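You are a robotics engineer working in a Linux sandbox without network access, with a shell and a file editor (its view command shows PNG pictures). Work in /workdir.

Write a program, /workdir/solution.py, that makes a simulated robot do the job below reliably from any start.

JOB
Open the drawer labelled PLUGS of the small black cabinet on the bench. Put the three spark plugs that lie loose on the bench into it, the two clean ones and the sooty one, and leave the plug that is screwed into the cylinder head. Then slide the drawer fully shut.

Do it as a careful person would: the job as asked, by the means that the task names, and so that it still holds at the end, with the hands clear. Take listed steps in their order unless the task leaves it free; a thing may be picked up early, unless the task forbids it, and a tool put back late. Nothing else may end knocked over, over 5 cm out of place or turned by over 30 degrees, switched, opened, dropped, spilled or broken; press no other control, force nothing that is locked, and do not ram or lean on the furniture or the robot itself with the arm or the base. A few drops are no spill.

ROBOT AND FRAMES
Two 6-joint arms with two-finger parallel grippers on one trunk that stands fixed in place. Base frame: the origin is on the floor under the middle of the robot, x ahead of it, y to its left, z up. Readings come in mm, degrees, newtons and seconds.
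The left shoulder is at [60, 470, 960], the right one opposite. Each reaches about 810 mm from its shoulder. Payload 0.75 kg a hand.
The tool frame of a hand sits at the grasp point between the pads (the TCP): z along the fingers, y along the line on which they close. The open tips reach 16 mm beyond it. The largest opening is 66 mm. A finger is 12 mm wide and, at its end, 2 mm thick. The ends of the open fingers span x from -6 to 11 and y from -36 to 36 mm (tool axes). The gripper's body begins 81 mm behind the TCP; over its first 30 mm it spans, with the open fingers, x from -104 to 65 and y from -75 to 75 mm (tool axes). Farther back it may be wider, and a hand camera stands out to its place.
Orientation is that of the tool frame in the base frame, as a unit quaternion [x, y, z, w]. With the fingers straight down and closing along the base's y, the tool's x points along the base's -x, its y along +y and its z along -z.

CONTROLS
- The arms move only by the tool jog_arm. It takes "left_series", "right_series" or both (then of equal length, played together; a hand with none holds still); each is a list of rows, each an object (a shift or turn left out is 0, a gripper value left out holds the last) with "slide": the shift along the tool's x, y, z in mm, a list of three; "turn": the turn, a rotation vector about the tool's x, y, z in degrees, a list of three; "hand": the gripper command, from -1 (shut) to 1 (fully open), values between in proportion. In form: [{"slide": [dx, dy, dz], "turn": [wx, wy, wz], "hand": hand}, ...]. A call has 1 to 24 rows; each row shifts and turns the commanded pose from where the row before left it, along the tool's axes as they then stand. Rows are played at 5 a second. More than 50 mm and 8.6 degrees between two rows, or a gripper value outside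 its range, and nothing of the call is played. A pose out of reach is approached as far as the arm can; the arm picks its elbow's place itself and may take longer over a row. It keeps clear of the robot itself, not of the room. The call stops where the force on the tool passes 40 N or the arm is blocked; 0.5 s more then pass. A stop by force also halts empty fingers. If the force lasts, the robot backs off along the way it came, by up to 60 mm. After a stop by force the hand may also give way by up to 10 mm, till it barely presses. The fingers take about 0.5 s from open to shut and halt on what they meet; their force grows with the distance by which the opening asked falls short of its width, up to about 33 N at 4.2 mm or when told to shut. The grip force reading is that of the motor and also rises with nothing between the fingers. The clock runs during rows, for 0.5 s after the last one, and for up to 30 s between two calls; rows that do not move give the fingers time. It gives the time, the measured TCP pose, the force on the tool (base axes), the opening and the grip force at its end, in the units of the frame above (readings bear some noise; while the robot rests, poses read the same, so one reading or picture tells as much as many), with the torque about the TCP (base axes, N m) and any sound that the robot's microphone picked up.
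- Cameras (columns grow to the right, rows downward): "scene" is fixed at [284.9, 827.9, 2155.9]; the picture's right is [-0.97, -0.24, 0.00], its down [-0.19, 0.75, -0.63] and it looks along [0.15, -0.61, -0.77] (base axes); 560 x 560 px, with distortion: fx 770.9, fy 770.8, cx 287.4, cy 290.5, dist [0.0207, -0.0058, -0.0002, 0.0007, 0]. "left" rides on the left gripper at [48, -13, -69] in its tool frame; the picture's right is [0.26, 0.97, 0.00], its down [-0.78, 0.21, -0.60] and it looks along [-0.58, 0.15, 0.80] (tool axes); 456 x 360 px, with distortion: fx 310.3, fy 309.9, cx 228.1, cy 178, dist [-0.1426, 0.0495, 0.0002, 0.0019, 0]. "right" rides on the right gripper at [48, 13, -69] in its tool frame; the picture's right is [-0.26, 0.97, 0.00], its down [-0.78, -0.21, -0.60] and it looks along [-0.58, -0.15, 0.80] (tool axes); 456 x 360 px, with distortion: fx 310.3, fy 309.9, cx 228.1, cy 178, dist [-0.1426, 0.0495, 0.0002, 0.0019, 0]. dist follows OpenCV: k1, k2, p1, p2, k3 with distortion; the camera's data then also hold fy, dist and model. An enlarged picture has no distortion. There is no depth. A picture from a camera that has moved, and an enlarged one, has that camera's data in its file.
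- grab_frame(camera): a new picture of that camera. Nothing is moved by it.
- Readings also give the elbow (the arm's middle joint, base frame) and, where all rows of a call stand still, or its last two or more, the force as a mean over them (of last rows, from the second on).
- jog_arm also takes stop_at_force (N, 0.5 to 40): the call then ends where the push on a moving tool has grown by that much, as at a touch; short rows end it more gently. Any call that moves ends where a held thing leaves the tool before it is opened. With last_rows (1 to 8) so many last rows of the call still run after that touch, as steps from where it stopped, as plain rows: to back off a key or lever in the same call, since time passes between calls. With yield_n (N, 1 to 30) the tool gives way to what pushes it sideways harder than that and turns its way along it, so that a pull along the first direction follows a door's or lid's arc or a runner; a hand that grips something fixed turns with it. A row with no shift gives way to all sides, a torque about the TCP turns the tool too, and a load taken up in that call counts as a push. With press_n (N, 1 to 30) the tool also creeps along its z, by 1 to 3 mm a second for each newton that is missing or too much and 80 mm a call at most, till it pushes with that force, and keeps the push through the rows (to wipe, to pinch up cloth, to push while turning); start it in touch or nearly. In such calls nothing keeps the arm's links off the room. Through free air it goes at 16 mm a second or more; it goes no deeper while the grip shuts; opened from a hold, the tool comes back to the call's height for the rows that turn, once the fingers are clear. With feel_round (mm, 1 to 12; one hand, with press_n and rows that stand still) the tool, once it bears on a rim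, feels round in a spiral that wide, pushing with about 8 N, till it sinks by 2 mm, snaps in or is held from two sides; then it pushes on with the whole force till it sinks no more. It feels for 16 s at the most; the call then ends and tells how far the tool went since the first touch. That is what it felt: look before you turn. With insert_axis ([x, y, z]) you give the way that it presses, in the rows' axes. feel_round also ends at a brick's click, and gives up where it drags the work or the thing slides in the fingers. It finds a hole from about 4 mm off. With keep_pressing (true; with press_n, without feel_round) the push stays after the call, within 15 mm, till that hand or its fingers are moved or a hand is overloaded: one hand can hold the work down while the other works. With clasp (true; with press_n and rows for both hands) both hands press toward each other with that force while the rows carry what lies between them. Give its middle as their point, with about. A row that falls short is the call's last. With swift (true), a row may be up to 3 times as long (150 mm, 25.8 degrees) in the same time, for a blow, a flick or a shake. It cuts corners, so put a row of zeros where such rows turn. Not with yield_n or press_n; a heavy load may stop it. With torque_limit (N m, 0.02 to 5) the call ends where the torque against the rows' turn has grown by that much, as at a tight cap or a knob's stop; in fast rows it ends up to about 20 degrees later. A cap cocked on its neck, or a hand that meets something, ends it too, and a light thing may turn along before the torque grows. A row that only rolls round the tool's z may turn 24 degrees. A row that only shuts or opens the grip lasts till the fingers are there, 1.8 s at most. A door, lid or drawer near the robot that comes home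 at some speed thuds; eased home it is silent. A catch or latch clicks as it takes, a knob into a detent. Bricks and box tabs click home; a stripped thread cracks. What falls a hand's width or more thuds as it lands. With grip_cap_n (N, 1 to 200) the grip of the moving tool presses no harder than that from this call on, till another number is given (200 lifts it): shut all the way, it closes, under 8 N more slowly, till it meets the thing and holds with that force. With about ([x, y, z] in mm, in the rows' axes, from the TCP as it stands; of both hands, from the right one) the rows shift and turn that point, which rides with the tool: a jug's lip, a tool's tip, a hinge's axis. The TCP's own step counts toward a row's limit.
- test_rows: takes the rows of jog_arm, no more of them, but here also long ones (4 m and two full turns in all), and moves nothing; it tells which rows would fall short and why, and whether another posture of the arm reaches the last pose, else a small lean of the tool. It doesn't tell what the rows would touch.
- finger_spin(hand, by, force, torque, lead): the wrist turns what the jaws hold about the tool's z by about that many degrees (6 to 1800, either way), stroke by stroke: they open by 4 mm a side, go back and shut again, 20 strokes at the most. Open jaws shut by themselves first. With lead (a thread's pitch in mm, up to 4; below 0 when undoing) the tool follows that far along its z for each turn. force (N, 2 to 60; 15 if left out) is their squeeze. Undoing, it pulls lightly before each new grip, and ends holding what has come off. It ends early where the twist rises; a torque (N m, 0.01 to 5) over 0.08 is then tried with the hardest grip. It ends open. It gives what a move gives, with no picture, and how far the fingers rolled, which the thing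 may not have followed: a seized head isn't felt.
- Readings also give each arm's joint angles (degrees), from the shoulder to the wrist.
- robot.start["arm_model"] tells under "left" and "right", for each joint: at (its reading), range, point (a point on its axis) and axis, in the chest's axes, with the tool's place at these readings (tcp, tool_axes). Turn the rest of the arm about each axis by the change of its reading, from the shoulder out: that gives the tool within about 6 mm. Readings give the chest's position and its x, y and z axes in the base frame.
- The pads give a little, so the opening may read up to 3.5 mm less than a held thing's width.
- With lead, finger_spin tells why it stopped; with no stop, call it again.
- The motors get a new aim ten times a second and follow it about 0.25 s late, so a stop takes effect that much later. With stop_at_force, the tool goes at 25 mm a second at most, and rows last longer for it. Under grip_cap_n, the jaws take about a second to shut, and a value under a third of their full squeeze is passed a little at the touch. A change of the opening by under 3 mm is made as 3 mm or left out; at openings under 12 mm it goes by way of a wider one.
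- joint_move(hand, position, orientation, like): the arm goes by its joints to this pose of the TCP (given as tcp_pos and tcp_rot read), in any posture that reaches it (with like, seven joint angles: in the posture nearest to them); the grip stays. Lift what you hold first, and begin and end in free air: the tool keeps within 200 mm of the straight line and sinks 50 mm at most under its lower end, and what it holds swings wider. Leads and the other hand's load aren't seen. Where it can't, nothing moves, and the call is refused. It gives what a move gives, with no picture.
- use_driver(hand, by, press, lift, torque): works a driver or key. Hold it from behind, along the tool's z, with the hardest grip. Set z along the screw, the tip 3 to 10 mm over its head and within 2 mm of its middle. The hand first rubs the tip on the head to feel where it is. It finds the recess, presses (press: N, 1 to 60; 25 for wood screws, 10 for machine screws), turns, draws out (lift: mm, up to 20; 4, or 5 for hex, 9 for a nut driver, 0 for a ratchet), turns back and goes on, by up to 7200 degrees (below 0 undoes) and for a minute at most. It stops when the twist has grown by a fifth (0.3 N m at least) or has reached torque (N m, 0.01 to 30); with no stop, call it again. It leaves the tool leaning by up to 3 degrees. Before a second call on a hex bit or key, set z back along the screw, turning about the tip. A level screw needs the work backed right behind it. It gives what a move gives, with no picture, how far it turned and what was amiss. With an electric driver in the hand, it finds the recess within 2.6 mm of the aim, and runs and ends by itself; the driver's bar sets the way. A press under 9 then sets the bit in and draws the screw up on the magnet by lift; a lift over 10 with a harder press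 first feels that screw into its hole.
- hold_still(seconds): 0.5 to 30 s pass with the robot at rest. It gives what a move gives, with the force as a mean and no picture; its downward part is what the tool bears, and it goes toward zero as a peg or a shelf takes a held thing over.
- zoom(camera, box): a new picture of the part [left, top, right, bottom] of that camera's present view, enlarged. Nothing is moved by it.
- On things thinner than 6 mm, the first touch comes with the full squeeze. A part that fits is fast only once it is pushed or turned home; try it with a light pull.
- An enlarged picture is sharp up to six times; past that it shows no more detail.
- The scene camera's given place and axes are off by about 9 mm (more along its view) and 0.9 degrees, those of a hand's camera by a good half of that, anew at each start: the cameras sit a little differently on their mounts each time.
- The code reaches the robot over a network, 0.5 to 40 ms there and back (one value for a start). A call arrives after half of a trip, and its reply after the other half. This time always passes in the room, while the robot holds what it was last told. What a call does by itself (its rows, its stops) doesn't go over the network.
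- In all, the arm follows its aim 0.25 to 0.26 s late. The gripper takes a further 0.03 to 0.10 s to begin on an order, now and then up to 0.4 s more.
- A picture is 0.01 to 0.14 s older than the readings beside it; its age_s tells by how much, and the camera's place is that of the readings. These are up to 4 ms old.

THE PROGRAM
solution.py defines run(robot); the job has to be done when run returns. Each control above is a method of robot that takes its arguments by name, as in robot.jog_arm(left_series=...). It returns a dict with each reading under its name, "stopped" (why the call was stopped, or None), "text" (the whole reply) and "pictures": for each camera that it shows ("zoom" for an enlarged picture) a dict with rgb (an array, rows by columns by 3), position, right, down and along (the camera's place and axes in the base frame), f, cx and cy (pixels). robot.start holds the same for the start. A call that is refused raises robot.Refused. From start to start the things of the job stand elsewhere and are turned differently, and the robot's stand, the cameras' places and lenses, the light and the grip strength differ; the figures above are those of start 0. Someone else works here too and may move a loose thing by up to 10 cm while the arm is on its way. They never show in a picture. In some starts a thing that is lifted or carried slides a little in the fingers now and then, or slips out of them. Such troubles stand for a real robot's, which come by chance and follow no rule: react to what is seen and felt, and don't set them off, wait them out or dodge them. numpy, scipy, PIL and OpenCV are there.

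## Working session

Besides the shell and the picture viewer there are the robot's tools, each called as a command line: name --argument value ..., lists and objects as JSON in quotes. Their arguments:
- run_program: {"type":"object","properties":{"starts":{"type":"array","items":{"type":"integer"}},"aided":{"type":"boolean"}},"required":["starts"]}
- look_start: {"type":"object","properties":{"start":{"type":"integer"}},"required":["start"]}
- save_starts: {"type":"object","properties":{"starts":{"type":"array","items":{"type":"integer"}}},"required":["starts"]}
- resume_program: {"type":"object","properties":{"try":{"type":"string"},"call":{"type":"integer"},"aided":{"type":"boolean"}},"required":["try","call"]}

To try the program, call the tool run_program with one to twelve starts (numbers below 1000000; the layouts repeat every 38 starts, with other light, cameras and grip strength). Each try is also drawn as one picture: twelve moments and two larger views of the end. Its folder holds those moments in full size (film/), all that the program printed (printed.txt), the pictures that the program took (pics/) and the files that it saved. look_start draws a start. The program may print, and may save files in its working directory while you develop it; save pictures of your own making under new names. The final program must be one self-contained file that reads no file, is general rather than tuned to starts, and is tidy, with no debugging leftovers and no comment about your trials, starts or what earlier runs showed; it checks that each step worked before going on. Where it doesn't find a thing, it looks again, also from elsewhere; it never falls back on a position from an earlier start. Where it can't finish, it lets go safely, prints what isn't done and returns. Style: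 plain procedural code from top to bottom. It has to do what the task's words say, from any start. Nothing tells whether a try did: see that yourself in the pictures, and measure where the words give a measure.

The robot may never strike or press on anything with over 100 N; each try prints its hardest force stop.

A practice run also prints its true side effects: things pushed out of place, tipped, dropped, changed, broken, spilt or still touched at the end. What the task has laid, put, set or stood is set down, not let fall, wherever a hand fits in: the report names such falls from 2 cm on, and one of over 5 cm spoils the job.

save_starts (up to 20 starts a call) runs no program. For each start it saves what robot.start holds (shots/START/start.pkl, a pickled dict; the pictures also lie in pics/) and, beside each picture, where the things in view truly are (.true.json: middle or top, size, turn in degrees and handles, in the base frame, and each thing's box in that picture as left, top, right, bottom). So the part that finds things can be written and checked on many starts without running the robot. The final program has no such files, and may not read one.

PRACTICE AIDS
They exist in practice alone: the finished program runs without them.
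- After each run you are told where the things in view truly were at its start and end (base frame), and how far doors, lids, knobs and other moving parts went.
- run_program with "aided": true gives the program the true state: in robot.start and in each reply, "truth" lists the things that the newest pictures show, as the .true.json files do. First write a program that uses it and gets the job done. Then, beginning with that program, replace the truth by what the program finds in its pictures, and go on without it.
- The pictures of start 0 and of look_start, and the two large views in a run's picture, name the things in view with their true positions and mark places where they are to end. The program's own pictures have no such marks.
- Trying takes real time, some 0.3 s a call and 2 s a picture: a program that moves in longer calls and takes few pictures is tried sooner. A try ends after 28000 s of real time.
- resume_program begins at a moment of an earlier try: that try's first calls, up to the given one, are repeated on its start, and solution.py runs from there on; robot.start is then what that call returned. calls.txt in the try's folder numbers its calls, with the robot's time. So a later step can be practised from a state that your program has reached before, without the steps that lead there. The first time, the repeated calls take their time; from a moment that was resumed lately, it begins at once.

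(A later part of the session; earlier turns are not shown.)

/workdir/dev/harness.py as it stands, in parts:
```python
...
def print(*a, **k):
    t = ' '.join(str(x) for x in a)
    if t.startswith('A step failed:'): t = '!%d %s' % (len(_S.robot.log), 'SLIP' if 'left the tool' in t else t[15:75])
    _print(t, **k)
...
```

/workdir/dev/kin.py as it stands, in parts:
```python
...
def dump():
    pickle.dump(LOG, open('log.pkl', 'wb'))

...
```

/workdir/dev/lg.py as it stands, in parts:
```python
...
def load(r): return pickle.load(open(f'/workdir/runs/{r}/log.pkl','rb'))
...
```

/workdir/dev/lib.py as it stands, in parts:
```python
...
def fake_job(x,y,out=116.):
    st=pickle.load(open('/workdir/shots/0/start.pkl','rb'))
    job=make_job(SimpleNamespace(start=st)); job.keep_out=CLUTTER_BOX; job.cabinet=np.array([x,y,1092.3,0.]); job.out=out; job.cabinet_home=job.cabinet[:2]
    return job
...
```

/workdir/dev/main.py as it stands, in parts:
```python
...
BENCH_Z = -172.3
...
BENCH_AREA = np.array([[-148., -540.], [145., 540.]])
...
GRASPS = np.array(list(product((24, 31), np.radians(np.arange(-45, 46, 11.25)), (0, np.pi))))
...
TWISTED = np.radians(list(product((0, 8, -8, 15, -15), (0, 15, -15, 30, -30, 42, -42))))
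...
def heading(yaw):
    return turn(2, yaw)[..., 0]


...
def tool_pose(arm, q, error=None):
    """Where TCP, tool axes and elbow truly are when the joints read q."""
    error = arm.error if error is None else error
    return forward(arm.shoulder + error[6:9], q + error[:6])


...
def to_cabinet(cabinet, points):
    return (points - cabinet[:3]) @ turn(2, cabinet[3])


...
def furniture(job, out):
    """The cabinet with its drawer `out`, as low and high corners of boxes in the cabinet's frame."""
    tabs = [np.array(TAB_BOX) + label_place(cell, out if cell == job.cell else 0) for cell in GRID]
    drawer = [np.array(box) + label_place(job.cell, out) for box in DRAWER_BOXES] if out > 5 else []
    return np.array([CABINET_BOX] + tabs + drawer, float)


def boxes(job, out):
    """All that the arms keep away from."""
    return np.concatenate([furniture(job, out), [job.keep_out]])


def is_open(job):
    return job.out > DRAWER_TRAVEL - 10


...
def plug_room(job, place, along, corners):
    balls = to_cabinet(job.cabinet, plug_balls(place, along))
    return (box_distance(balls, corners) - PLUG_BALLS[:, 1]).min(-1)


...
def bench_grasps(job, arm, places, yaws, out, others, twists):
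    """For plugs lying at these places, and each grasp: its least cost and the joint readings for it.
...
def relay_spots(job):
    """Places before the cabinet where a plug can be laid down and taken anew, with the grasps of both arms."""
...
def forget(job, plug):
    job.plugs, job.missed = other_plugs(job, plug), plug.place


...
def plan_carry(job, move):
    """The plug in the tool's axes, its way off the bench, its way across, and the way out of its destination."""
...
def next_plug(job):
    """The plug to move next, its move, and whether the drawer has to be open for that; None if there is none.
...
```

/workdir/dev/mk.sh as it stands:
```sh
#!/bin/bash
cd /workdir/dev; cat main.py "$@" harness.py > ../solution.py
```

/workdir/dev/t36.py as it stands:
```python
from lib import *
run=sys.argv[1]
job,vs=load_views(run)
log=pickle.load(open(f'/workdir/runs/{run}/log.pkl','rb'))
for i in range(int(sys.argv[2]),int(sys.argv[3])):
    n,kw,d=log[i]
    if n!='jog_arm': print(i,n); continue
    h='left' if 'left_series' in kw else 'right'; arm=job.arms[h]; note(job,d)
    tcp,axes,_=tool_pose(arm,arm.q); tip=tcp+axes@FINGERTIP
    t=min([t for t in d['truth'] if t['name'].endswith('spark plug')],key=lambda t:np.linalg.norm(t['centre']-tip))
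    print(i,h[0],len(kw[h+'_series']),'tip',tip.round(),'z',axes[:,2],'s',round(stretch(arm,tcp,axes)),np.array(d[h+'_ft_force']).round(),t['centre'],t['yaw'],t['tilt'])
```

View /workdir/tmp/a.png

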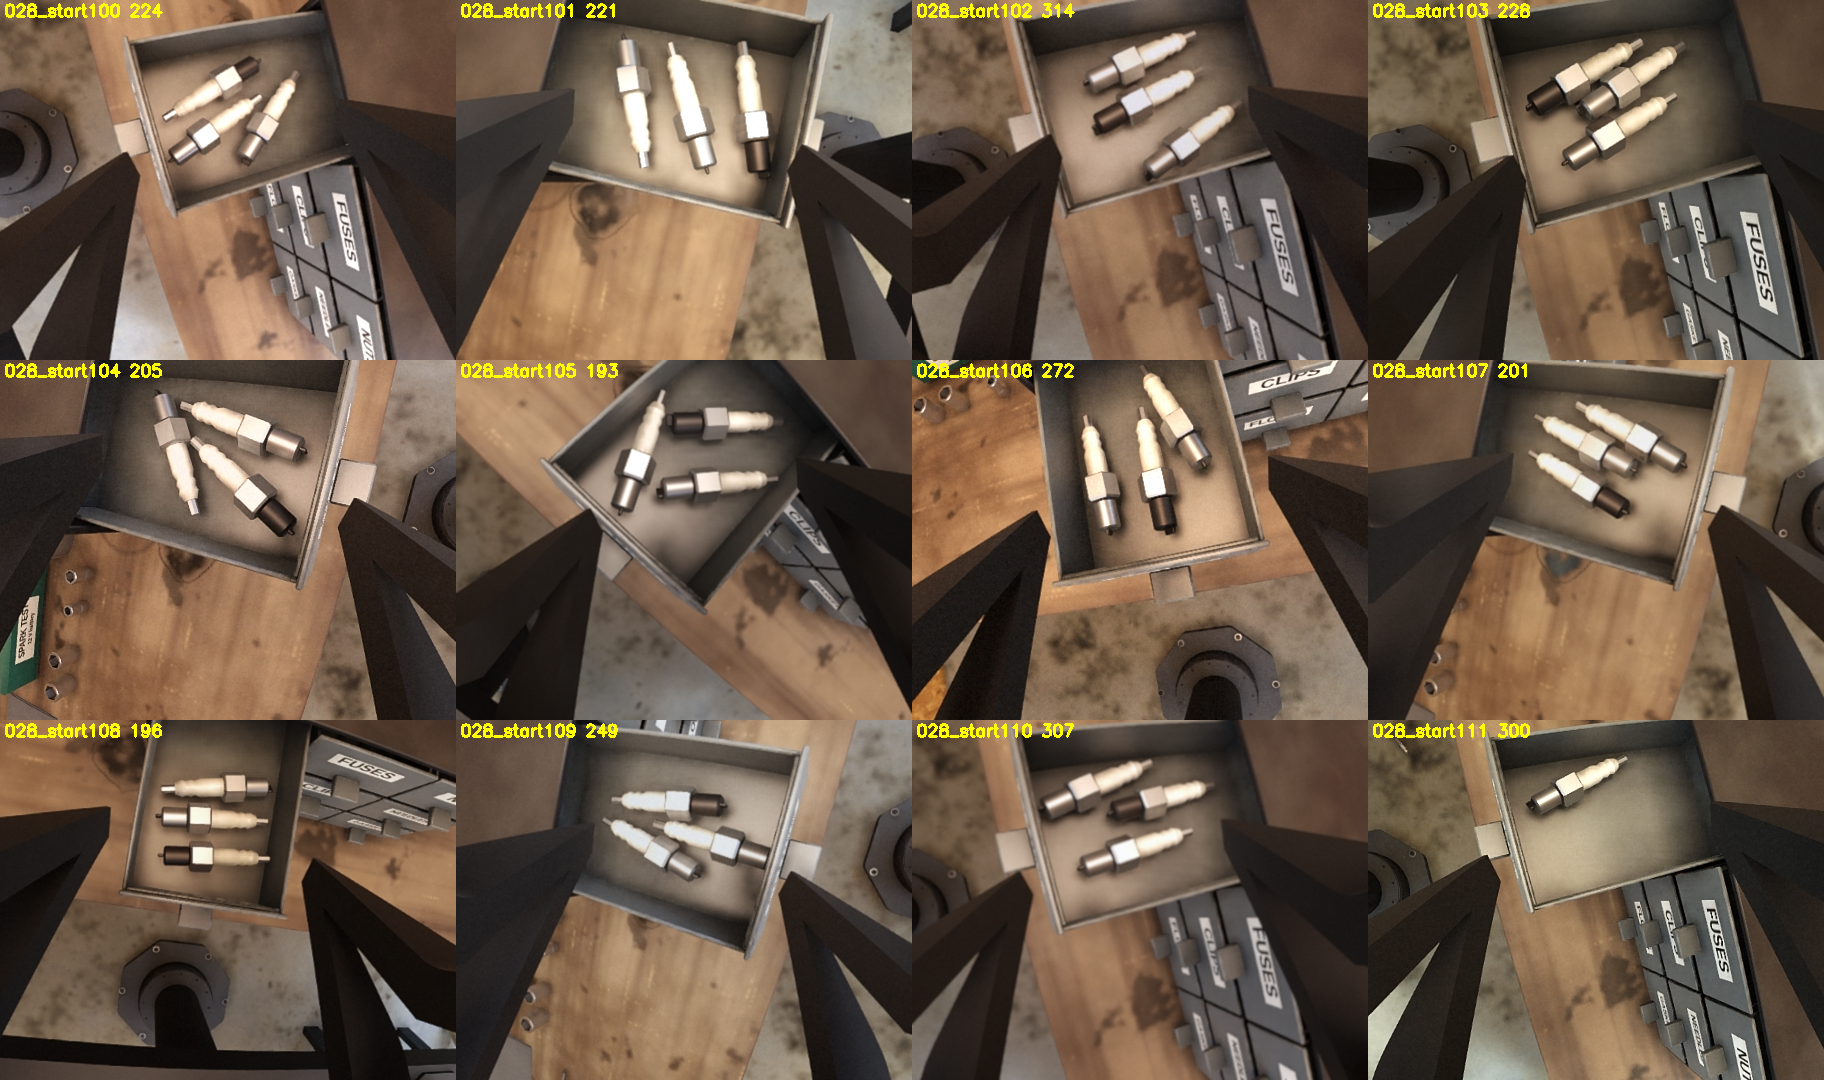

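```bash
cd /workdir/dev; ./mk.sh; cat snap.py cont.py t33.py lg.py ed.py
```

```text
"""python snap.py RUN CODE AFTER : job state at the first step of stow_plugs after that call"""
import sys,pickle
exec(compile(open(sys.argv[2]).read(),'old','exec'))
class End(BaseException): pass
class Fake:
    def __init__(s,run):
        s.all=pickle.load(open(f'/workdir/runs/{run}/log.pkl','rb')); s.start=s.all[0][2]; s.n=1
    def __getattr__(s,name):
        def call(**kw):
            e=s.all[s.n]; assert e[0]==name,(s.n,name,e[0]); s.n+=1; return e[2]
        return call
R=Fake(sys.argv[1]); _a=attempt
def attempt(job,step,*a,**k):
    if R.n>int(sys.argv[3]):
        job.robot=None; pickle.dump(job,open('/workdir/tmp/job.pkl','wb')); print('resume at call',R.n-1,step.__name__); raise End()
    return _a(job,step,*a,**k)
try: run(R)
except End: pass


def run(robot):
    import pickle
    job = pickle.load(open('/workdir/tmp/job.pkl', 'rb')); job.robot = robot; _S.job = job
    job.rakes = 0
    for a in job.arms.values(): a.strain = .15
    missed, home = job.missed, job.cabinet_home
    attempt(job, stow_plugs)
    if job.out > 1: attempt(job, slide_drawer, False, tries=2)
    for arm in job.arms.values():
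        if not arm.parked: attempt(job, park, arm, tries=2)
"""rake feasibility on infeasible plug poses"""
from lib import *
import time
rng=np.random.default_rng(int(sys.argv[1]))
for x,y in ((575,116),(575,-84),(625,-84),(575,-34),(625,-134),(575,-134))[int(sys.argv[1])::2]:
    job=fake_job(x,y,0.); job.spots=relay_spots(job)
    goals=destinations(job,SimpleNamespace(place=job.cabinet[:3]))
    print('cabinet',x,y); n=0; tot=0
    while n<10:
        px,py=rng.uniform(-60,min(120,680-x)),rng.uniform(-400,220); yaw=rng.uniform(0,2*np.pi)
        if (x,y,n)==(575,-134,0): px,py,yaw=68,99,np.radians(216)
        plug=SimpleNamespace(place=from_cabinet(job.cabinet,[px,py,BENCH_Z+PLUG_HEIGHT]),yaw=yaw)
        if plug_room(job,plug.place,heading(yaw),furniture(job,0))<2 or plug.place[1]<-480: continue
        job.plugs=[plug]; tot+=1
        if plan_move(job,plug,0,goals).cost<np.inf: continue
        n+=1; s='(%d %d) %d room %.0f:'%(px,py,np.degrees(yaw),plug_room(job,plug.place,heading(yaw),furniture(job,0)))
        for k in range(3):
            t=time.time()
            try: arm,Q=plan_rake(job,plug); q=Q[1]; stroke=tool_pose(arm,Q[4])[0]-tool_pose(arm,Q[1])[0]
            except Trouble: s+=' NONE'; break
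            tcp,axes,_=tool_pose(arm,q)
            s+=' %s%s lean %.0f room %.0f (%.0fs)'%(arm.name[0],stroke.round(),np.degrees(np.arccos(-axes[2,2])),hand_room(job,arm,q[None],0,0,job.plugs)[0],time.time()-t)
            plug.place=plug.place+RAKE_STROKE*unit(stroke*[1,1,0])
            c=plan_move(job,plug,0,goals).cost; s+=' -> %.0f'%c
            if c<np.inf: break
        print(s,flush=True)
    print('of',tot)
import pickle,sys,numpy as np
np.set_printoptions(suppress=True,linewidth=200,precision=1)
def load(r): return pickle.load(open(f'/workdir/runs/{r}/log.pkl','rb'))
def show(r,a,b,what='plug'):
    log=load(r)
    for i in range(a,min(b,len(log))):
        n,kw,d=log[i]
        if n!='jog_arm': print(i,n); continue
        h='left' if 'left_series' in kw else 'right'; rows=kw[h+'_series']
        T=d.get('truth',[]); p=np.array(d[h+'_tcp_pos'])
        if what=='plug':
            t=min([t for t in T if t['name'].endswith('spark plug')],key=lambda t:np.linalg.norm(t['centre']-p)); x=(t['centre'],t['yaw'],t['tilt'])
        else:
            x=[(t['centre'][:2],t.get('yaw'),t.get('now')) for t in T if t['name'] in('plugs drawer','black parts cabinet')]
        print(i,h[0],len(rows),'%.1f'%d['t'],p.round(),np.array(d[h+'_ft_force']).round(),d[h+'_grip_width'],x,(d['stopped'] or '')[8:45])
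if __name__=='__main__': show(sys.argv[1],int(sys.argv[2]),int(sys.argv[3]),*sys.argv[4:])
s=open('/workdir/dev/main.py').read()
def rep(a,b,n=1):
    global s
    assert s.count(a)==n,(a,s.count(a))
    s=s.replace(a,b)
def between(a,b,new):
    global s
    i=s.index(a); j=s.index(b,i); s=s[:i]+new+s[j:]
def save(): open('/workdir/dev/main.py','w').write(s)
```

run_program --starts '[111]' --aided true

```text
start 111: the program ran to its end; ended at 668 s after 293 calls; force stops 2, the hardest at 40 N; side effects: spark plug on the floor; spark plug was dropped, not set down; spark plug was let fall 89 cm into its place; picture: runs/029_start111/film.png
truly, at the start (base frame, mm): plugs drawer middle [695.0, -134.0, 1073.0], slid to 0.0 (shut 0.0, open 121.0); spark plug middle [562.0, -332.0, 930.0], turned -140.0 degrees; bench drawers drawer7 top [706.0, -134.0, 1062.0], turned -90.0 degrees; sooty spark plug middle [660.0, 122.0, 930.0], turned -30.0 degrees; spark plug middle [552.0, 13.0, 930.0], turned -68.0 degrees; nuts drawer middle [695.0, -346.0, 1073.0], slid to 0.0 (shut 0.0, open 121.0); needles drawer middle [695.0, -345.0, 1009.0], slid to 0.0 (shut 0.0, open 121.0)
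truly, at the end (base frame, mm): plugs drawer middle [702.0, -132.0, 1073.0], slid to 0.0 (shut 0.0, open 121.0); bench drawers drawer7 top [714.0, -132.0, 1062.0], turned -91.0 degrees; spark plug middle [342.0, 11.0, 10.0], turned 4.0 degrees; nuts drawer middle [697.0, -344.0, 1073.0], slid to 0.0 (shut 0.0, open 121.0); needles drawer middle [697.0, -344.0, 1009.0], slid to 0.0 (shut 0.0, open 121.0)
truly, parts that move: plugs drawer slides from 0 (shut) to 121 (open) mm: 0 at the start, 0 to 119.5 on the way, 0 at the end; nuts drawer slides from 0 (shut) to 121 (open) mm: 0 at the start, 0 to 0 on the way, 0 at the end; needles drawer slides from 0 (shut) to 121 (open) mm: 0 at the start, 0 to 0 on the way, 0 at the end; fuses drawer slides from 0 (shut) to 121 (open) mm: 0 at the start, 0 to 0 on the way, 0 at the end; springs drawer slides from 0 (shut) to 121 (open) mm: 0 at the start, 0 to 0 on the way, 0 at the end; jets drawer slides from 0 (shut) to 121 (open) mm: 0 at the start, 0 to 0 on the way, 0 at the end; floats drawer slides from 0 (shut) to 121 (open) mm: 0 at the start, 0 to 0 on the way, 0 at the end; gaskets drawer slides from 0 (shut) to 121 (open) mm: 0 at the start, 0 to 0 on the way, 0 at the end
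[ 627. -130. 1097.]
44 l [-80 160] 296 c44 [-106  120] ok
66 l [ 22 261] 331 c75 [-91 250] !75 SLIP
82 l [ 32 261] 327 c77 [-91 250] ok
102 r [-93 247] 247 c43 [ -60 -316] [stop@109 in row 6 (right hand): the force on the tool passed ]
[stop@110 in row 5 (right hand): the force on the tool passed ]
ok
out 121.3 [ 0. -0.]
147 r [-109  117] 4 c31 IN !155 SLIP
191 r [ -53 -190] 221 c19 IN ok seen 1
219 r [ -57 -314] 202 c8 IN ok seen 2
seen 2
out 0.1 [6. 4.]
Not done: only 2 of 3 plugs are in the drawer.
```

```bash
cd /workdir/dev; python t36.py 029_start111 44 83 | cut -c1-170;  python t36.py 029_start111 146 160 | cut -c1-170
```

```text
44 l 3 tip [ 513.   30. 1033.] z [ 0.38 -0.41 -0.83] s 568 [-8.  8. -1.] [552.0, 13.0, 930.0] -68.0 0
45 l 22 tip [540.  42. 975.] z [ 0.31 -0.63 -0.71] s 535 [ 1. -0.  6.] [552.0, 13.0, 930.0] -68.0 0
46 l 2 tip [541.  42. 971.] z [ 0.31 -0.64 -0.71] s 534 [ 2. -1.  6.] [552.0, 13.0, 930.0] -68.0 0
47 grab_frame
48 l 9 tip [554.  12. 934.] z [ 0.3  -0.63 -0.71] s 553 [-18.  15.   0.] [552.0, 13.0, 930.0] -68.0 0
49 l 2 tip [556.   9. 940.] z [ 0.31 -0.64 -0.7 ] s 554 [ 5. -4. -4.] [552.0, 13.0, 930.0] -68.0 0
50 l 2 tip [553.  11. 934.] z [ 0.3  -0.63 -0.71] s 552 [ 21. -16.  -1.] [552.0, 13.0, 930.0] -68.0 0
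51 l 2 tip [554.  11. 935.] z [ 0.3  -0.63 -0.71] s 553 [-3.  1. -8.] [552.0, 13.0, 930.0] -68.0 0
52 l 2 tip [555.  11. 937.] z [ 0.31 -0.64 -0.71] s 553 [-0.  0. -7.] [552.0, 13.0, 930.0] -68.0 0
53 l 10 tip [561.   4. 934.] z [ 0.32 -0.64 -0.7 ] s 559 [-18.  14.  -1.] [552.0, 13.0, 930.0] -68.0 0
54 l 4 tip [559.   3. 930.] z [ 0.31 -0.64 -0.71] s 559 [-10.   9.   1.] [552.0, 13.0, 930.0] -68.0 0
55 l 3 tip [559.   3. 931.] z [ 0.31 -0.64 -0.7 ] s 559 [-3.  4.  4.] [551.0, 14.0, 930.0] -65.0 0
56 l 8 tip [560.   2. 989.] z [ 0.38 -0.67 -0.64] s 557 [ 19. -12.  -2.] [552.0, 13.0, 986.0] -63.0 6
57 l 15 tip [570. -15. 991.] z [ 0.75 -0.23 -0.62] s 582 [-19.  26.  -5.] [553.0, -16.0, 988.0] -5.0 14
58 l 6 tip [555. -11. 942.] z [ 0.72 -0.12 -0.69] s 585 [-16.  22.  -2.] [538.0, -14.0, 940.0] -1.0 9
59 l 2 tip [553. -12. 940.] z [ 0.72 -0.11 -0.69] s 584 [ 14. -18.  -1.] [536.0, -14.0, 938.0] -1.0 9
60 l 9 tip [550. -11. 932.] z [ 0.71 -0.09 -0.7 ] s 584 [-17.  24.  -2.] [533.0, -14.0, 930.0] 0.0 8
61 l 3 tip [550. -10. 932.] z [ 0.71 -0.09 -0.7 ] s 585 [-17.  26.  -2.] [533.0, -14.0, 930.0] 1.0 0
62 l 11 tip [507.  -4. 972.] z [ 0.71 -0.09 -0.7 ] s 566 [ 17. -25.   1.] [533.0, -14.0, 930.0] 1.0 0
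63 l 3 tip [506.  -4. 973.] z [ 0.71 -0.09 -0.7 ] s 566 [ 14. -20.   1.] [533.0, -14.0, 930.0] 1.0 0
64 l 19 tip [ 611.  137. 1033.] z [ 0.45 -0.38 -0.81] s 573 [-15.   6.  -4.] [660.0, 122.0, 930.0] -30.0 0
65 grab_frame
66 l 3 tip [ 611.  137. 1033.] z [ 0.45 -0.37 -0.81] s 573 [-19.  10.  -7.] [660.0, 122.0, 930.0] -30.0 0
67 l 18 tip [635. 139. 972.] z [ 0.62 -0.33 -0.71] s 540 [ 24. -14.   2.] [660.0, 122.0, 930.0] -30.0 0
68 grab_frame
69 l 13 tip [667. 121. 938.] z [ 0.62 -0.34 -0.71] s 564 [-26.  15.  -3.] [660.0, 122.0, 930.0] -30.0 0
70 l 2 tip [669. 122. 937.] z [ 0.62 -0.34 -0.71] s 565 [-25.  15.  -4.] [660.0, 122.0, 930.0] -30.0 0
71 l 2 tip [669. 122. 936.] z [ 0.62 -0.34 -0.71] s 566 [ 2. -2.  5.] [660.0, 122.0, 930.0] -30.0 0
72 l 5 tip [674. 118. 928.] z [ 0.62 -0.34 -0.71] s 571 [-27.  15.  -3.] [660.0, 122.0, 930.0] -30.0 0
73 l 3 tip [675. 116. 931.] z [ 0.62 -0.34 -0.7 ] s 571 [-3.  2.  5.] [660.0, 121.0, 929.0] -29.0 1
74 l 8 tip [675. 116. 977.] z [ 0.67 -0.37 -0.65] s 569 [ 8. -5.  3.] [671.0, 117.0, 930.0] -30.0 0
75 hold_still
76 l 3 tip [674. 116. 976.] z [ 0.66 -0.37 -0.65] s 569 [-18.  10.  -5.] [671.0, 117.0, 930.0] -30.0 0
77 l 3 tip [674. 116. 976.] z [ 0.66 -0.37 -0.65] s 569 [ 3. -2.  2.] [671.0, 117.0, 930.0] -30.0 0
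78 l 17 tip [ 518.   98. 1142.] z [ 0.62 -0.29 -0.73] s 560 [ 8. -8. -1.] [533.0, -14.0, 930.0] 1.0 0
79 grab_frame
80 l 9 tip [ 623.  156. 1059.] z [ 0.51 -0.49 -0.7 ] s 555 [ 1. -0.  5.] [671.0, 117.0, 930.0] -30.0 0
81 grab_frame
82 l 3 tip [ 623.  157. 1057.] z [ 0.51 -0.49 -0.7 ] s 554 [ 4. -4.  7.] [671.0, 117.0, 930.0] -30.0 0
146 grab_frame
147 r 3 tip [ 464.  -40. 1043.] z [ 0.75  0.3  -0.58] s 482 [-6. -8.  0.] [533.0, -14.0, 930.0] 1.0 0
148 r 13 tip [514. -19. 981.] z [ 0.56  0.16 -0.82] s 567 [-18. -22.  -6.] [533.0, -14.0, 930.0] 1.0 0
149 grab_frame
150 r 6 tip [541. -12. 937.] z [ 0.54  0.15 -0.83] s 580 [-18. -21.  -3.] [533.0, -14.0, 930.0] 1.0 0
151 r 4 tip [547. -10. 930.] z [ 0.55  0.15 -0.82] s 581 [-9. -9.  1.] [533.0, -14.0, 930.0] 1.0 0
152 r 3 tip [548.  -9. 930.] z [ 0.56  0.15 -0.82] s 581 [3. 5. 5.] [534.0, -13.0, 930.0] 3.0 1
153 r 8 tip [513. -20. 975.] z [ 0.54  0.15 -0.83] s 568 [19. 23.  1.] [499.0, -24.0, 975.0] 3.0 1
154 r 21 tip [ 492.   35. 1060.] z [ 0.66  0.38 -0.65] s 564 [-5. -9. -5.] [562.0, -332.0, 930.0] -140.0 0
155 hold_still
156 r 3 tip [ 492.   35. 1060.] z [ 0.66  0.38 -0.65] s 564 [-4. -7. -4.] [562.0, -332.0, 930.0] -140.0 0
157 l 3 tip [ 294.  474. 1139.] z [-0.02 -0.01 -1.  ] s 462 [-1. -1.  0.] [562.0, -332.0, 930.0] -140.0 0
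158 r 24 tip [ 346. -413. 1139.] z [ 0.19 -0.01 -0.98] s 467 [12.  4.  7.] [556.0, -451.0, 930.0] -157.0 0
159 r 6 tip [ 300. -471. 1143.] z [ 0.03  0.03 -1.  ] s 464 [10.  1.  6.] [556.0, -451.0, 930.0] -157.0 0
```

```bash
cd /workdir/dev; cat > t40.py <<'E'
"""All slips in logged runs: where they came, rows played, where the plug ended."""
from lib import *
import glob,os
for p in sorted(glob.glob('/workdir/runs/0[12]*/log.pkl')):
    r=p.split('/')[-2]
    try: log=pickle.load(open(p,'rb'))
    except Exception: continue
    if 'truth' not in log[0][2]: continue
    for i,(n,kw,d) in enumerate(log):
        if n=='jog_arm' and d['stopped'] and 'left the tool' in d['stopped']:
            h='left' if 'left_series' in kw else 'right'
            j=i
            while j>0 and not (log[j][0]=='jog_arm' and log[j][1].get(h+'_series',[{}])[0].get('hand')==-1): j-=1
            P=lambda d,at: min([t for t in d['truth'] if t['name'].endswith('spark plug')] or [dict(centre=[0,0,0],tilt=0,yaw=0)],key=lambda t:np.linalg.norm(t['centre']-at))
            at=np.array(d[h+'_tcp_pos']); g=np.array(log[j][2][h+'_tcp_pos'])
            after=P(log[min(i+1,len(log)-1)][2],at*[1,1,0]+[0,0,930])
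            print(r,i,h[0],'calls',i-j,'dt %.1f'%(d['t']-log[j][2]['t']),d['stopped'][8:17],'grip at',g.round(),'slip at',at.round(),'->',after['centre'])
E
python t40.py
```

```text
014_start0 161 l calls 1 dt 2.7 in row 8  grip at [492. -11. 941.] slip at [462. -10. 976.] -> [476.0, -4.0, 930.0]
014_start2 110 r calls 3 dt 5.1 in row 6  grip at [462. 112. 942.] slip at [482.  12. 991.] -> [480.0, 36.0, 930.0]
014_start2 179 r calls 2 dt 5.5 in row 9  grip at [451.  -1. 944.] slip at [ 473. -100. 1049.] -> [496.0, 5.0, 930.0]
014_start2 302 r calls 1 dt 2.2 in row 7  grip at [ 477. -248.  944.] slip at [ 456. -248.  987.] -> [452.0, -256.0, 930.0]
014_start2 350 r calls 1 dt 2.3 in row 7  grip at [ 466. -251.  942.] slip at [ 444. -255.  985.] -> [442.0, -258.0, 930.0]
014_start35 74 l calls 2 dt 5.1 in row 6  grip at [662. 122. 942.] slip at [ 600.  152. 1013.] -> [639.0, 145.0, 930.0]
019_start7 54 l calls 1 dt 2.3 in row 6  grip at [475. 126. 941.] slip at [474. 126. 991.] -> [469.0, 124.0, 930.0]
020_start14 53 l calls 1 dt 2.7 in row 7  grip at [624. 219. 946.] slip at [624. 219. 998.] -> [658.0, 305.0, 930.0]
020_start18 124 r calls 2 dt 2.8 in row 1  grip at [ 524. -193.  941.] slip at [ 504. -192.  991.] -> [514.0, -206.0, 930.0]
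020_start18 147 r calls 1 dt 3.1 in row 10 grip at [ 516. -213.  945.] slip at [ 515. -212. 1002.] -> [523.0, -260.0, 930.0]
021_start19 152 l calls 2 dt 5.4 in row 5  grip at [562. 434. 940.] slip at [ 570.  390. 1036.] -> [539.0, 440.0, 930.0]
021_start20 159 l calls 1 dt 2.4 in row 7  grip at [501. 246. 940.] slip at [499. 245. 976.] -> [521.0, 227.0, 930.0]
021_start21 267 r calls 2 dt 5.3 in row 7  grip at [ 482. -244.  939.] slip at [ 471. -217. 1104.] -> [444.0, -174.0, 930.0]
021_start21 312 r calls 1 dt 2.4 in row 7  grip at [ 458. -364.  938.] slip at [ 462. -365.  961.] -> [480.0, -364.0, 930.0]
026_start35 153 r calls 1 dt 3.5 in row 13 grip at [ 547. -345.  939.] slip at [ 547. -346.  993.] -> [561.0, -356.0, 930.0]
026_start37 71 l calls 1 dt 2.7 in row 9  grip at [510.  47. 942.] slip at [511.  45. 986.] -> [512.0, 49.0, 930.0]
026_start37 210 r calls 1 dt 2.9 in row 10 grip at [ 498. -457.  939.] slip at [ 498. -456.  990.] -> [486.0, -480.0, 930.0]
027_start42 172 r calls 1 dt 2.1 in row 6  grip at [ 511. -199.  944.] slip at [ 514. -205.  970.] -> [529.0, -203.0, 930.0]
027_start42 190 r calls 1 dt 2.6 in row 7  grip at [ 510. -201.  942.] slip at [ 526. -201.  996.] -> [539.0, -165.0, 930.0]
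029_start111 74 l calls 1 dt 2.4 in row 8  grip at [665. 118. 942.] slip at [665. 119. 987.] -> [671.0, 117.0, 930.0]
029_start111 154 r calls 2 dt 4.3 in row 6  grip at [538. -16. 937.] slip at [ 482.   25. 1062.] -> [562.0, -332.0, 930.0]
```

```bash
cd /workdir/dev; python - <<'E'
import cv2,numpy as np
ims=[]
for n in (102,104,119,122,136,139,149,152,161,164,174,176,188,190,199):
    im=cv2.imread('/workdir/runs/028_start111/pics/%03d_left.png'%n); cv2.putText(im,str(n),(4,20),0,.8,(0,255,255),2); ims.append(cv2.resize(im,None,fx=.7,fy=.7,interpolation=cv2.INTER_AREA))
cv2.imwrite('/workdir/tmp/a.png',np.vstack([np.hstack(ims[i:i+5]) for i in range(0,15,5)]))
E
```

```text
(no output)
```

View /workdir/tmp/a.png

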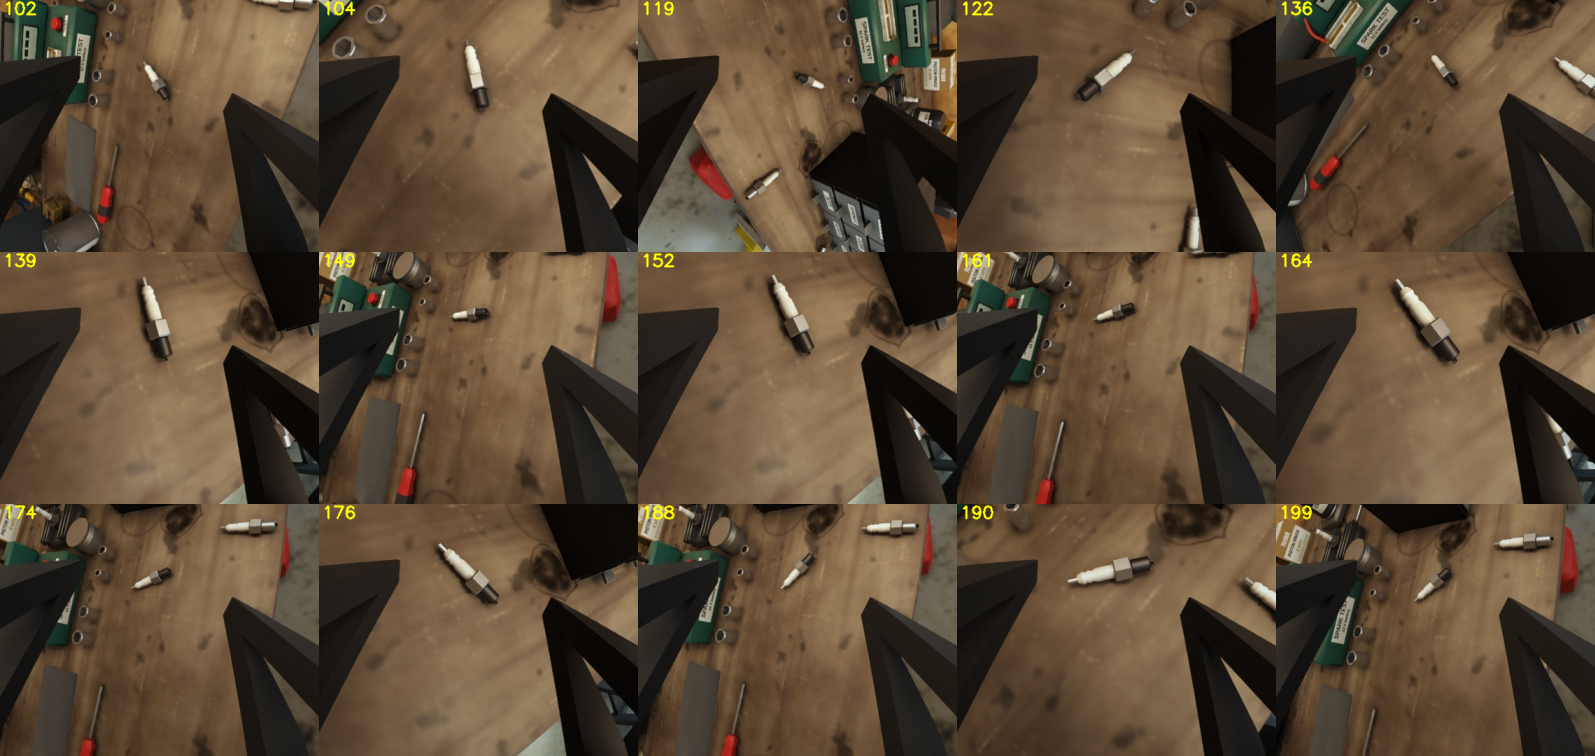

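```bash
cd /workdir/dev; cat > t41.py <<'E'
"""Collect layouts and the moves made by the other person."""
from lib import *
import glob
L={}; moves=[]; n=0
for p in sorted(glob.glob('/workdir/runs/0[12]*/log.pkl')):
    r=p.split('/')[-2]; k=int(r.split('start')[1])
    try: log=pickle.load(open(p,'rb'))
    except Exception: continue
    if 'truth' not in log[0][2] or log[0][2]['t']>1: continue
    T=log[0][2]['truth']
    P=[t for t in T if t['name'].endswith('spark plug')]; D=[t for t in T if t['name']=='plugs drawer']
    if len(P)==3 and D: L[k%38]=(D[0]['centre'][0]-68,D[0]['centre'][1],[(t['centre'][0],t['centre'][1],t['yaw']) for t in P])
pickle.dump(L,open('/workdir/tmp/layouts.pkl','wb'))
for k in sorted(L):
    x,y,P=L[k]; print(k,x,y,[(int(a),int(b),int(min(np.hypot(a-60,b-470),np.hypot(a-60,b+470)))) for a,b,c in P])
E
python t41.py
```

```text
0 577.0 116.0 [(533, -145, 573), (641, 248, 621), (492, 224, 497)]
1 577.0 116.0 [(470, -165, 511), (539, 380, 487), (654, 328, 610)]
2 577.0 -84.0 [(463, -251, 458), (494, 256, 483), (591, 30, 689)]
3 577.0 -34.0 [(508, -288, 483), (490, 78, 581), (509, 163, 543)]
4 627.0 -84.0 [(550, -328, 510), (639, 278, 610), (527, 169, 555)]
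5 577.0 -184.0 [(528, -336, 486), (565, 80, 638), (509, -109, 576)]
6 577.0 116.0 [(590, -256, 571), (587, 313, 549), (454, 328, 418)]
7 577.0 -84.0 [(489, -302, 460), (464, 130, 528), (634, 154, 655)]
8 577.0 116.0 [(518, -222, 520), (576, 372, 525), (595, 257, 575)]
9 577.0 116.0 [(465, -191, 491), (566, 417, 508), (601, 323, 560)]
10 577.0 116.0 [(467, -251, 462), (658, 233, 643), (598, 361, 548)]
11 577.0 116.0 [(534, -201, 545), (671, 364, 620), (596, 372, 544)]
12 577.0 -34.0 [(453, -323, 419), (459, 65, 568), (503, 214, 511)]
13 577.0 116.0 [(598, -193, 605), (509, 436, 450), (603, 282, 574)]
14 627.0 -84.0 [(515, -333, 475), (658, 305, 620), (632, 192, 635)]
15 577.0 -84.0 [(548, -479, 488), (493, 190, 515), (637, 182, 644)]
16 577.0 116.0 [(480, -215, 491), (554, 231, 548), (666, 333, 621)]
17 577.0 116.0 [(564, -195, 574), (560, 347, 514), (570, 295, 539)]
18 577.0 -34.0 [(518, -184, 539), (499, 155, 540), (588, 100, 644)]
19 577.0 116.0 [(521, -213, 527), (579, 432, 520), (635, 319, 594)]
20 577.0 116.0 [(504, -219, 510), (515, 249, 505), (627, 334, 583)]
21 577.0 -84.0 [(541, -295, 511), (544, 222, 543), (610, 118, 652)]
22 577.0 116.0 [(456, -57, 572), (503, 364, 455), (540, 240, 532)]
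23 577.0 -84.0 [(512, -344, 469), (500, 167, 534), (651, 141, 676)]
24 577.0 -134.0 [(506, -314, 472), (522, 161, 555), (568, -27, 674)]
25 577.0 116.0 [(652, -209, 646), (616, 341, 570), (496, 203, 511)]
26 577.0 -84.0 [(571, -425, 512), (493, 264, 479), (650, 85, 704)]
27 577.0 -84.0 [(539, -420, 481), (594, 276, 568), (454, 79, 555)]
28 577.0 116.0 [(572, -220, 569), (504, 403, 449), (633, 336, 588)]
29 577.0 -34.0 [(464, -326, 428), (568, 90, 634), (479, 86, 568)]
30 577.0 -84.0 [(494, -277, 474), (603, 98, 658), (472, 138, 529)]
31 577.0 116.0 [(484, -205, 500), (621, 383, 567), (543, 235, 537)]
32 577.0 116.0 [(561, -187, 575), (464, 423, 406), (656, 232, 641)]
33 577.0 116.0 [(634, -228, 622), (658, 279, 627), (500, 288, 476)]
34 577.0 -84.0 [(554, -453, 494), (568, 183, 583), (593, 257, 573)]
35 627.0 -134.0 [(562, -332, 520), (660, 122, 693), (552, 13, 671)]
36 577.0 116.0 [(540, -118, 595), (583, 235, 573), (665, 305, 627)]
37 577.0 -84.0 [(515, -141, 561), (503, 51, 609), (491, -42, 607)]
```

```bash
cd /workdir/dev; cat > t42.py <<'E'
"""Moves of plugs that the robot did not make."""
from lib import *
import glob
n=0; seen=set(); starts=set()
for p in sorted(glob.glob('/workdir/runs/0[12]*/log.pkl')):
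    r=p.split('/')[-2]; k=int(r.split('start')[1])
    try: log=pickle.load(open(p,'rb'))
    except Exception: continue
    if 'truth' not in log[0][2] or log[0][2]['t']>1 or len(log)<120: continue
    starts.add(k); prev=None
    for i,(nm,kw,d) in enumerate(log):
        P=[t for t in d.get('truth',[]) if t['name'].endswith('spark plug')]
        if len(P)!=3 or 'left_tcp_pos' not in d: continue
        tc=np.array([d['left_tcp_pos'],d['right_tcp_pos']])
        if prev and i-prev[2]<3:
            for a,b in zip(prev[0],P):
                A,B=np.array(a['centre']),np.array(b['centre'])
                near=min(np.linalg.norm(np.vstack([tc,prev[1]])-A,axis=1).min(),np.linalg.norm(np.vstack([tc,prev[1]])-B,axis=1).min())
                if a['name']==b['name'] and 12<np.linalg.norm(A-B)<130 and A[2]<935 and B[2]<935 and near>55 and (k,tuple(A)) not in seen:
                    seen.add((k,tuple(A))); print(r,i,A[:2],(B-A)[:2],round(np.linalg.norm(B-A)),a['yaw'],b['yaw'],'near',round(near))
        prev=(P,tc,i)
print(len(starts))
E
python t42.py
```

```text
010_start4 105 [527. 169.] [ 35. -72.] 80 -176.0 -163.0 near 79
013_start1 51 [ 470. -165.] [ 27. -64.] 69 121.0 121.0 near 64
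014_start0 55 [ 533. -145.] [-61.  79.] 100 71.0 73.0 near 67
014_start2 64 [494. 256.] [-5. 91.] 91 107.0 110.0 near 76
014_start2 264 [ 354. -635.] [44. 17.] 49 88.0 100.0 near 1147
014_start3 233 [205. 267.] [-52.  -1.] 53 119.0 -165.0 near 1163
020_start11 56 [ 534. -201.] [-54.  11.] 55 62.0 69.0 near 72
020_start16 120 [480. -83.] [ 24. -75.] 79 157.0 161.0 near 76
020_start8 51 [ 518. -222.] [-54. -70.] 88 -64.0 -67.0 near 94
020_start9 55 [ 465. -191.] [ 38. -62.] 73 -111.0 -111.0 near 86
021_start21 67 [544. 222.] [41. 63.] 75 -53.0 -42.0 near 57
021_start23 132 [482.  37.] [68.  8.] 68 -1.0 1.0 near 68
021_start24 71 [568. -27.] [ 66. -15.] 68 -151.0 -144.0 near 81
021_start25 61 [ 652. -209.] [-76. -40.] 86 -85.0 -88.0 near 81
026_start43 74 [565.  80.] [-18.  51.] 54 -37.0 -33.0 near 61
027_start48 108 [658. 233.] [23. 51.] 56 -92.0 -89.0 near 70
027_start48 110 [681. 284.] [10. 23.] 25 -89.0 -86.0 near 89
027_start49 53 [ 534. -201.] [-32.  43.] 54 62.0 65.0 near 70
029_start111 155 [323.   5.] [19.  6.] 27 11.0 4.0 near 1047
52
```

```bash
cd /workdir/dev; cat > t43.py <<'E'
"""Share of moved plugs that no grasp reaches, with different sets of grasps."""
from lib import *
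import lib
L=pickle.load(open('/workdir/tmp/layouts.pkl','rb')); rng=np.random.default_rng(int(sys.argv[1]))
G0=GRASPS.copy(); res=[]
def mk(ss): return np.array(list(product(ss, np.radians(np.arange(-45, 46, 11.25)), (0, np.pi))))
for k in sorted(L):
    x,y,P=L[k]; job=fake_job(x,y,0.); poses=[]
    for a,b,c in P:
        m=0
        while m<6:
            d=rng.uniform(52,100)*heading(rng.uniform(0,7)); yaw=np.radians(c+rng.normal()*5)
            place=np.array([a,b,929.5])+d-11*heading(yaw)
            if plug_room(job,place,heading(yaw),boxes(job,0))<2 or place[0]<x-130 or place[1]<-500: continue
            m+=1; poses.append((place,yaw))
    for place,yaw in poses:
        if min(np.linalg.norm(place-a.shoulder) for a in job.arms.values())<600 and plug_room(job,place,heading(yaw),boxes(job,0))>70: res.append([1,1,1]); continue
        row=[]
        for ss in ((24,31),(-17,38),(0,)):
            lib.GRASPS=mk(ss)
            row.append(any(np.isfinite(bench_grasps(job,arm,place[None],np.array([yaw]),0,[],TWISTED)[0]).any() for arm in job.arms.values()))
            if row[-1]: row+=[1]*(3-len(row)); break
        res.append(row)
        if not row[0]: print(k,(x,y),place[:2].round(),to_cabinet(job.cabinet,place)[:2].round(),round(np.degrees(yaw))%360,[int(v) for v in row],'room %.0f'%plug_room(job,place,heading(yaw),furniture(job,0)),flush=True)
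print(len(res),1-np.mean(res,0))
E
time python t43.py 0
```

```text
0 (577.0, 116.0) [703. 250.] [126. 134.] 273 [0, 0, 0] room 23
2 (577.0, -84.0) [667.  77.] [ 90. 161.] 333 [0, 1, 1] room 77
4 (627.0, -84.0) [ 613. -356.] [ -14. -272.] 122 [0, 1, 1] room 3
5 (577.0, -184.0) [ 530. -411.] [ -47. -227.] 329 [0, 1, 1] room 2
5 (577.0, -184.0) [ 573. -110.] [-4. 74.] 221 [0, 1, 1] room 4
7 (577.0, -84.0) [683. 105.] [106. 189.] 76 [0, 1, 1] room 101
7 (577.0, -84.0) [688. 147.] [111. 231.] 81 [0, 1, 1] room 142
18 (577.0, -34.0) [ 536. -122.] [-41. -88.] 293 [0, 0, 0] room 2
20 (577.0, 116.0) [602. 206.] [25. 90.] 215 [0, 1, 1] room 4
21 (577.0, -84.0) [666.  42.] [ 89. 126.] 75 [0, 0, 0] room 38
21 (577.0, -84.0) [687.  80.] [110. 164.] 79 [0, 0, 0] room 76
22 (577.0, 116.0) [540. -43.] [ -37. -159.] 271 [0, 0, 1] room 10
26 (577.0, -84.0) [ 635. -378.] [  58. -294.] 347 [0, 0, 0] room 11
26 (577.0, -84.0) [658.  15.] [81. 99.] 51 [0, 0, 0] room 16
26 (577.0, -84.0) [649.  20.] [ 72. 104.] 53 [0, 0, 0] room 20
26 (577.0, -84.0) [649.   4.] [72. 88.] 60 [0, 0, 0] room 2
26 (577.0, -84.0) [631.  17.] [ 54. 101.] 55 [0, 0, 0] room 17
32 (577.0, 116.0) [ 652. -178.] [  75. -294.] 184 [0, 1, 1] room 12
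35 (627.0, -134.0) [699.  77.] [ 72. 211.] 321 [0, 1, 1] room 119
35 (627.0, -134.0) [711.  73.] [ 84. 207.] 333 [0, 0, 0] room 124
35 (627.0, -134.0) [700. 105.] [ 73. 239.] 331 [0, 1, 1] room 154
35 (627.0, -134.0) [641.  38.] [ 14. 172.] 297 [0, 1, 1] room 67
35 (627.0, -134.0) [621.   6.] [ -6. 140.] 284 [0, 1, 1] room 31
36 (577.0, 116.0) [701. 276.] [124. 160.] 278 [0, 0, 0] room 49
36 (577.0, 116.0) [693. 367.] [116. 251.] 280 [0, 1, 1] room 141
36 (577.0, 116.0) [700. 358.] [123. 242.] 274 [0, 0, 0] room 132
37 (577.0, -84.0) [ 542. -209.] [ -35. -125.] 103 [0, 0, 0] room 5
684 [0.04 0.02 0.02]
real	0m5.473s
user	0m5.263s
sys	0m0.156s
```

```bash
cd /workdir/dev; cat > t44.py <<'E'
"""Plan whole jobs offline; tell for each carry how near the plug comes to the bench's edge."""
from lib import *
import time
L=pickle.load(open('/workdir/tmp/layouts.pkl','rb'))
def trace(job,move,carry):
    arm=move.arm; Q=np.array([move.q,*carry.lift,*carry.across,*carry.way_out[-2::-1]])
    Q=np.linspace(Q[:-1],Q[1:],12,axis=1).reshape(-1,6); tcp,axes,_=tool_pose(arm,Q)
    p=to_cabinet(job.cabinet,tcp+axes@carry.held.mean(0)); d=p[:,0]-BENCH_AREA[0,0]; h=p[:,2]-BENCH_Z-10
    safe=(p[:,0]>10-job.out)&(np.abs(p[:,1])<40)&(p[:,2]>0)
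    f=np.where(safe,0,1/(1+np.exp((d-10-.12*h)/10)))*(h>20)
    ds=np.r_[0,np.linalg.norm(np.diff(p,axis=0),axis=1)]; S=np.cumsum(ds); w=ds*np.exp(-S/200)
    i=f.argmax(); return (f*w).sum()/w.sum(),d[i],h[i]
tot=[]
for k in [int(a) for a in sys.argv[1:]] or sorted(L):
    x,y,P=L[k]; job=fake_job(x,y,0.); job.spots=relay_spots(job); t0=time.time(); worst=0
    job.plugs=[SimpleNamespace(place=np.array([a,b,929.5])-11*heading(np.radians(c)),yaw=np.radians(c)) for a,b,c in P]
    s='';R=0
    for _ in range(14):
        t=time.time(); plan=next_plug(job); worst=max(worst,time.time()-t)
        if plan is None: break
        plug,move,opened=plan
        if opened!=is_open(job): job.out=119.*opened; s+=' |'; continue
        if move.cost==np.inf: s+=' RAKE'; break
        try: carry=plan_carry(job,move)
        except Trouble: s+=' NOWAY'; break
        r,d,h=trace(job,move,carry); R+=r
        s+=' %s%s%s c%.0f r%.0f(%.0f,%.0f)'%(move.arm.name[0],'t'*int(GRASPS[move.goal.kind,0]<0),'IN' if move.goal.final else to_cabinet(job.cabinet,move.goal.place)[:2].round().astype(int),move.cost,100*r,d,h)
        forget(job,plug); (job.inside if move.goal.final else job.plugs).append(move.goal)
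    print(k,int(x),int(y),'R%.0f'%(100*R),'%.0fs'%worst,s,flush=True); tot.append(R)
print(np.mean(tot))
E
(python t44.py $(seq 0 2 37) > ../tmp/o0.txt & python t44.py $(seq 1 2 37) > ../tmp/o1.txt; wait); sort -n ../tmp/o0.txt ../tmp/o1.txt | cut -c1-200 | awk '{v=substr($4,2)+0; if (v>=25 || NF<2) print; else printf "%s:%s ",$1,$4}'
```

```text
Still running in the background as job /tmp/bash_jobs.1000/e4ad000ed7e9 (pid 9356).
```

```bash
cat /tmp/bash_jobs.1000/e4ad000ed7e9/stdout; cat /tmp/bash_jobs.1000/e4ad000ed7e9/stderr | tail -5; echo; grep -E "^(0|3|9) " /workdir/tmp/o?.txt; nproc; uptime
```

```text
0 577 116 R26 14s  r[-106 -120] c37 r1(50,59) | lIN c16 r0(90,162) lIN c22 r25(14,135) lIN c16 r0(70,60)
0.09031386201957035
0.1372675883531999
1 577 116 R30 13s  r[-106 -120] c35 r2(43,59) | lIN c12 r28(20,160) lIN c18 r0(115,228) lIN c13 r0(116,231)
2:R9 3:R1 4:R3 5:R1 6 577 116 R29 13s  r[-106 -120] c35 r0(50,59) | lIN c12 r28(20,160) lIN c12 r0(120,224) lIN c13 r1(38,20)
7:R5 8:R4 9:R5 10:R4 11 577 116 R35 11s  r[-106 -120] c34 r1(49,63) | lIN c32 r0(101,162) lIN c20 r34(4,130) lIN c12 r0(112,213)
12:R2 13 577 116 R28 12s  r[-106 -120] c56 r1(50,58) | lIN c12 r28(20,160) lIN c12 r0(119,231) lIN c13 r0(83,60)
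14:R6 15:R3 16:R4 17 577 116 R29 13s  r[-106 -120] c35 r1(50,59) | lIN c12 r28(20,160) lIN c16 r0(120,214) lIN c14 r0(129,228)
18:R1 19 577 116 R29 12s  r[-106 -120] c34 r1(45,49) | lIN c12 r28(20,160) lIN c16 r0(112,217) lIN c14 r0(116,226)
20 577 116 R29 12s  r[-106 -120] c35 r1(50,59) | lIN c12 r28(20,160) lIN c15 r0(118,218) lIN c15 r0(89,61)
21:R8 22:R2 23:R4 24:R1 25:R4 26:R9 27:R4 28:R4 29:R1 30:R5 31 577 116 R29 13s  r[-106 -120] c34 r1(50,59) | lIN c12 r28(20,160) lIN c13 r0(117,227) lIN c14 r0(112,233)
32:R5 33:R0 34:R2 35 627 -134 R40 10s  l[-106  120] c43 r0(57,21) l[-91 250] c63 r0(59,20) r[ -60 -316] c42 r1(37,47) | rIN c19 r39(6,142) rIN c14 r0(86,176) rIN c20 r0(82,61)
36 577 116 R27 13s  r[-106 -120] c70 r1(50,59) | lIN c30 r0(90,162) lIN c22 r25(14,135) lIN c22 r0(125,240)
37:R4 
/workdir/tmp/o0.txt:0 577 116 R26 14s  r[-106 -120] c37 r1(50,59) | lIN c16 r0(90,162) lIN c22 r25(14,135) lIN c16 r0(70,60)
/workdir/tmp/o1.txt:3 577 -34 R1 10s  | lIN c34 r0(99,238) lIN c39 r1(47,59) rIN c42 r0(79,242)
/workdir/tmp/o1.txt:9 577 116 R5 11s  r[ -84 -120] c35 r1(50,79) | lIN c15 r4(51,226) lIN c11 r0(115,233) lIN c14 r0(126,231)
2
 18:01:38 up 21:54,  0 users,  load average: 1.30, 1.82, 1.38
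```

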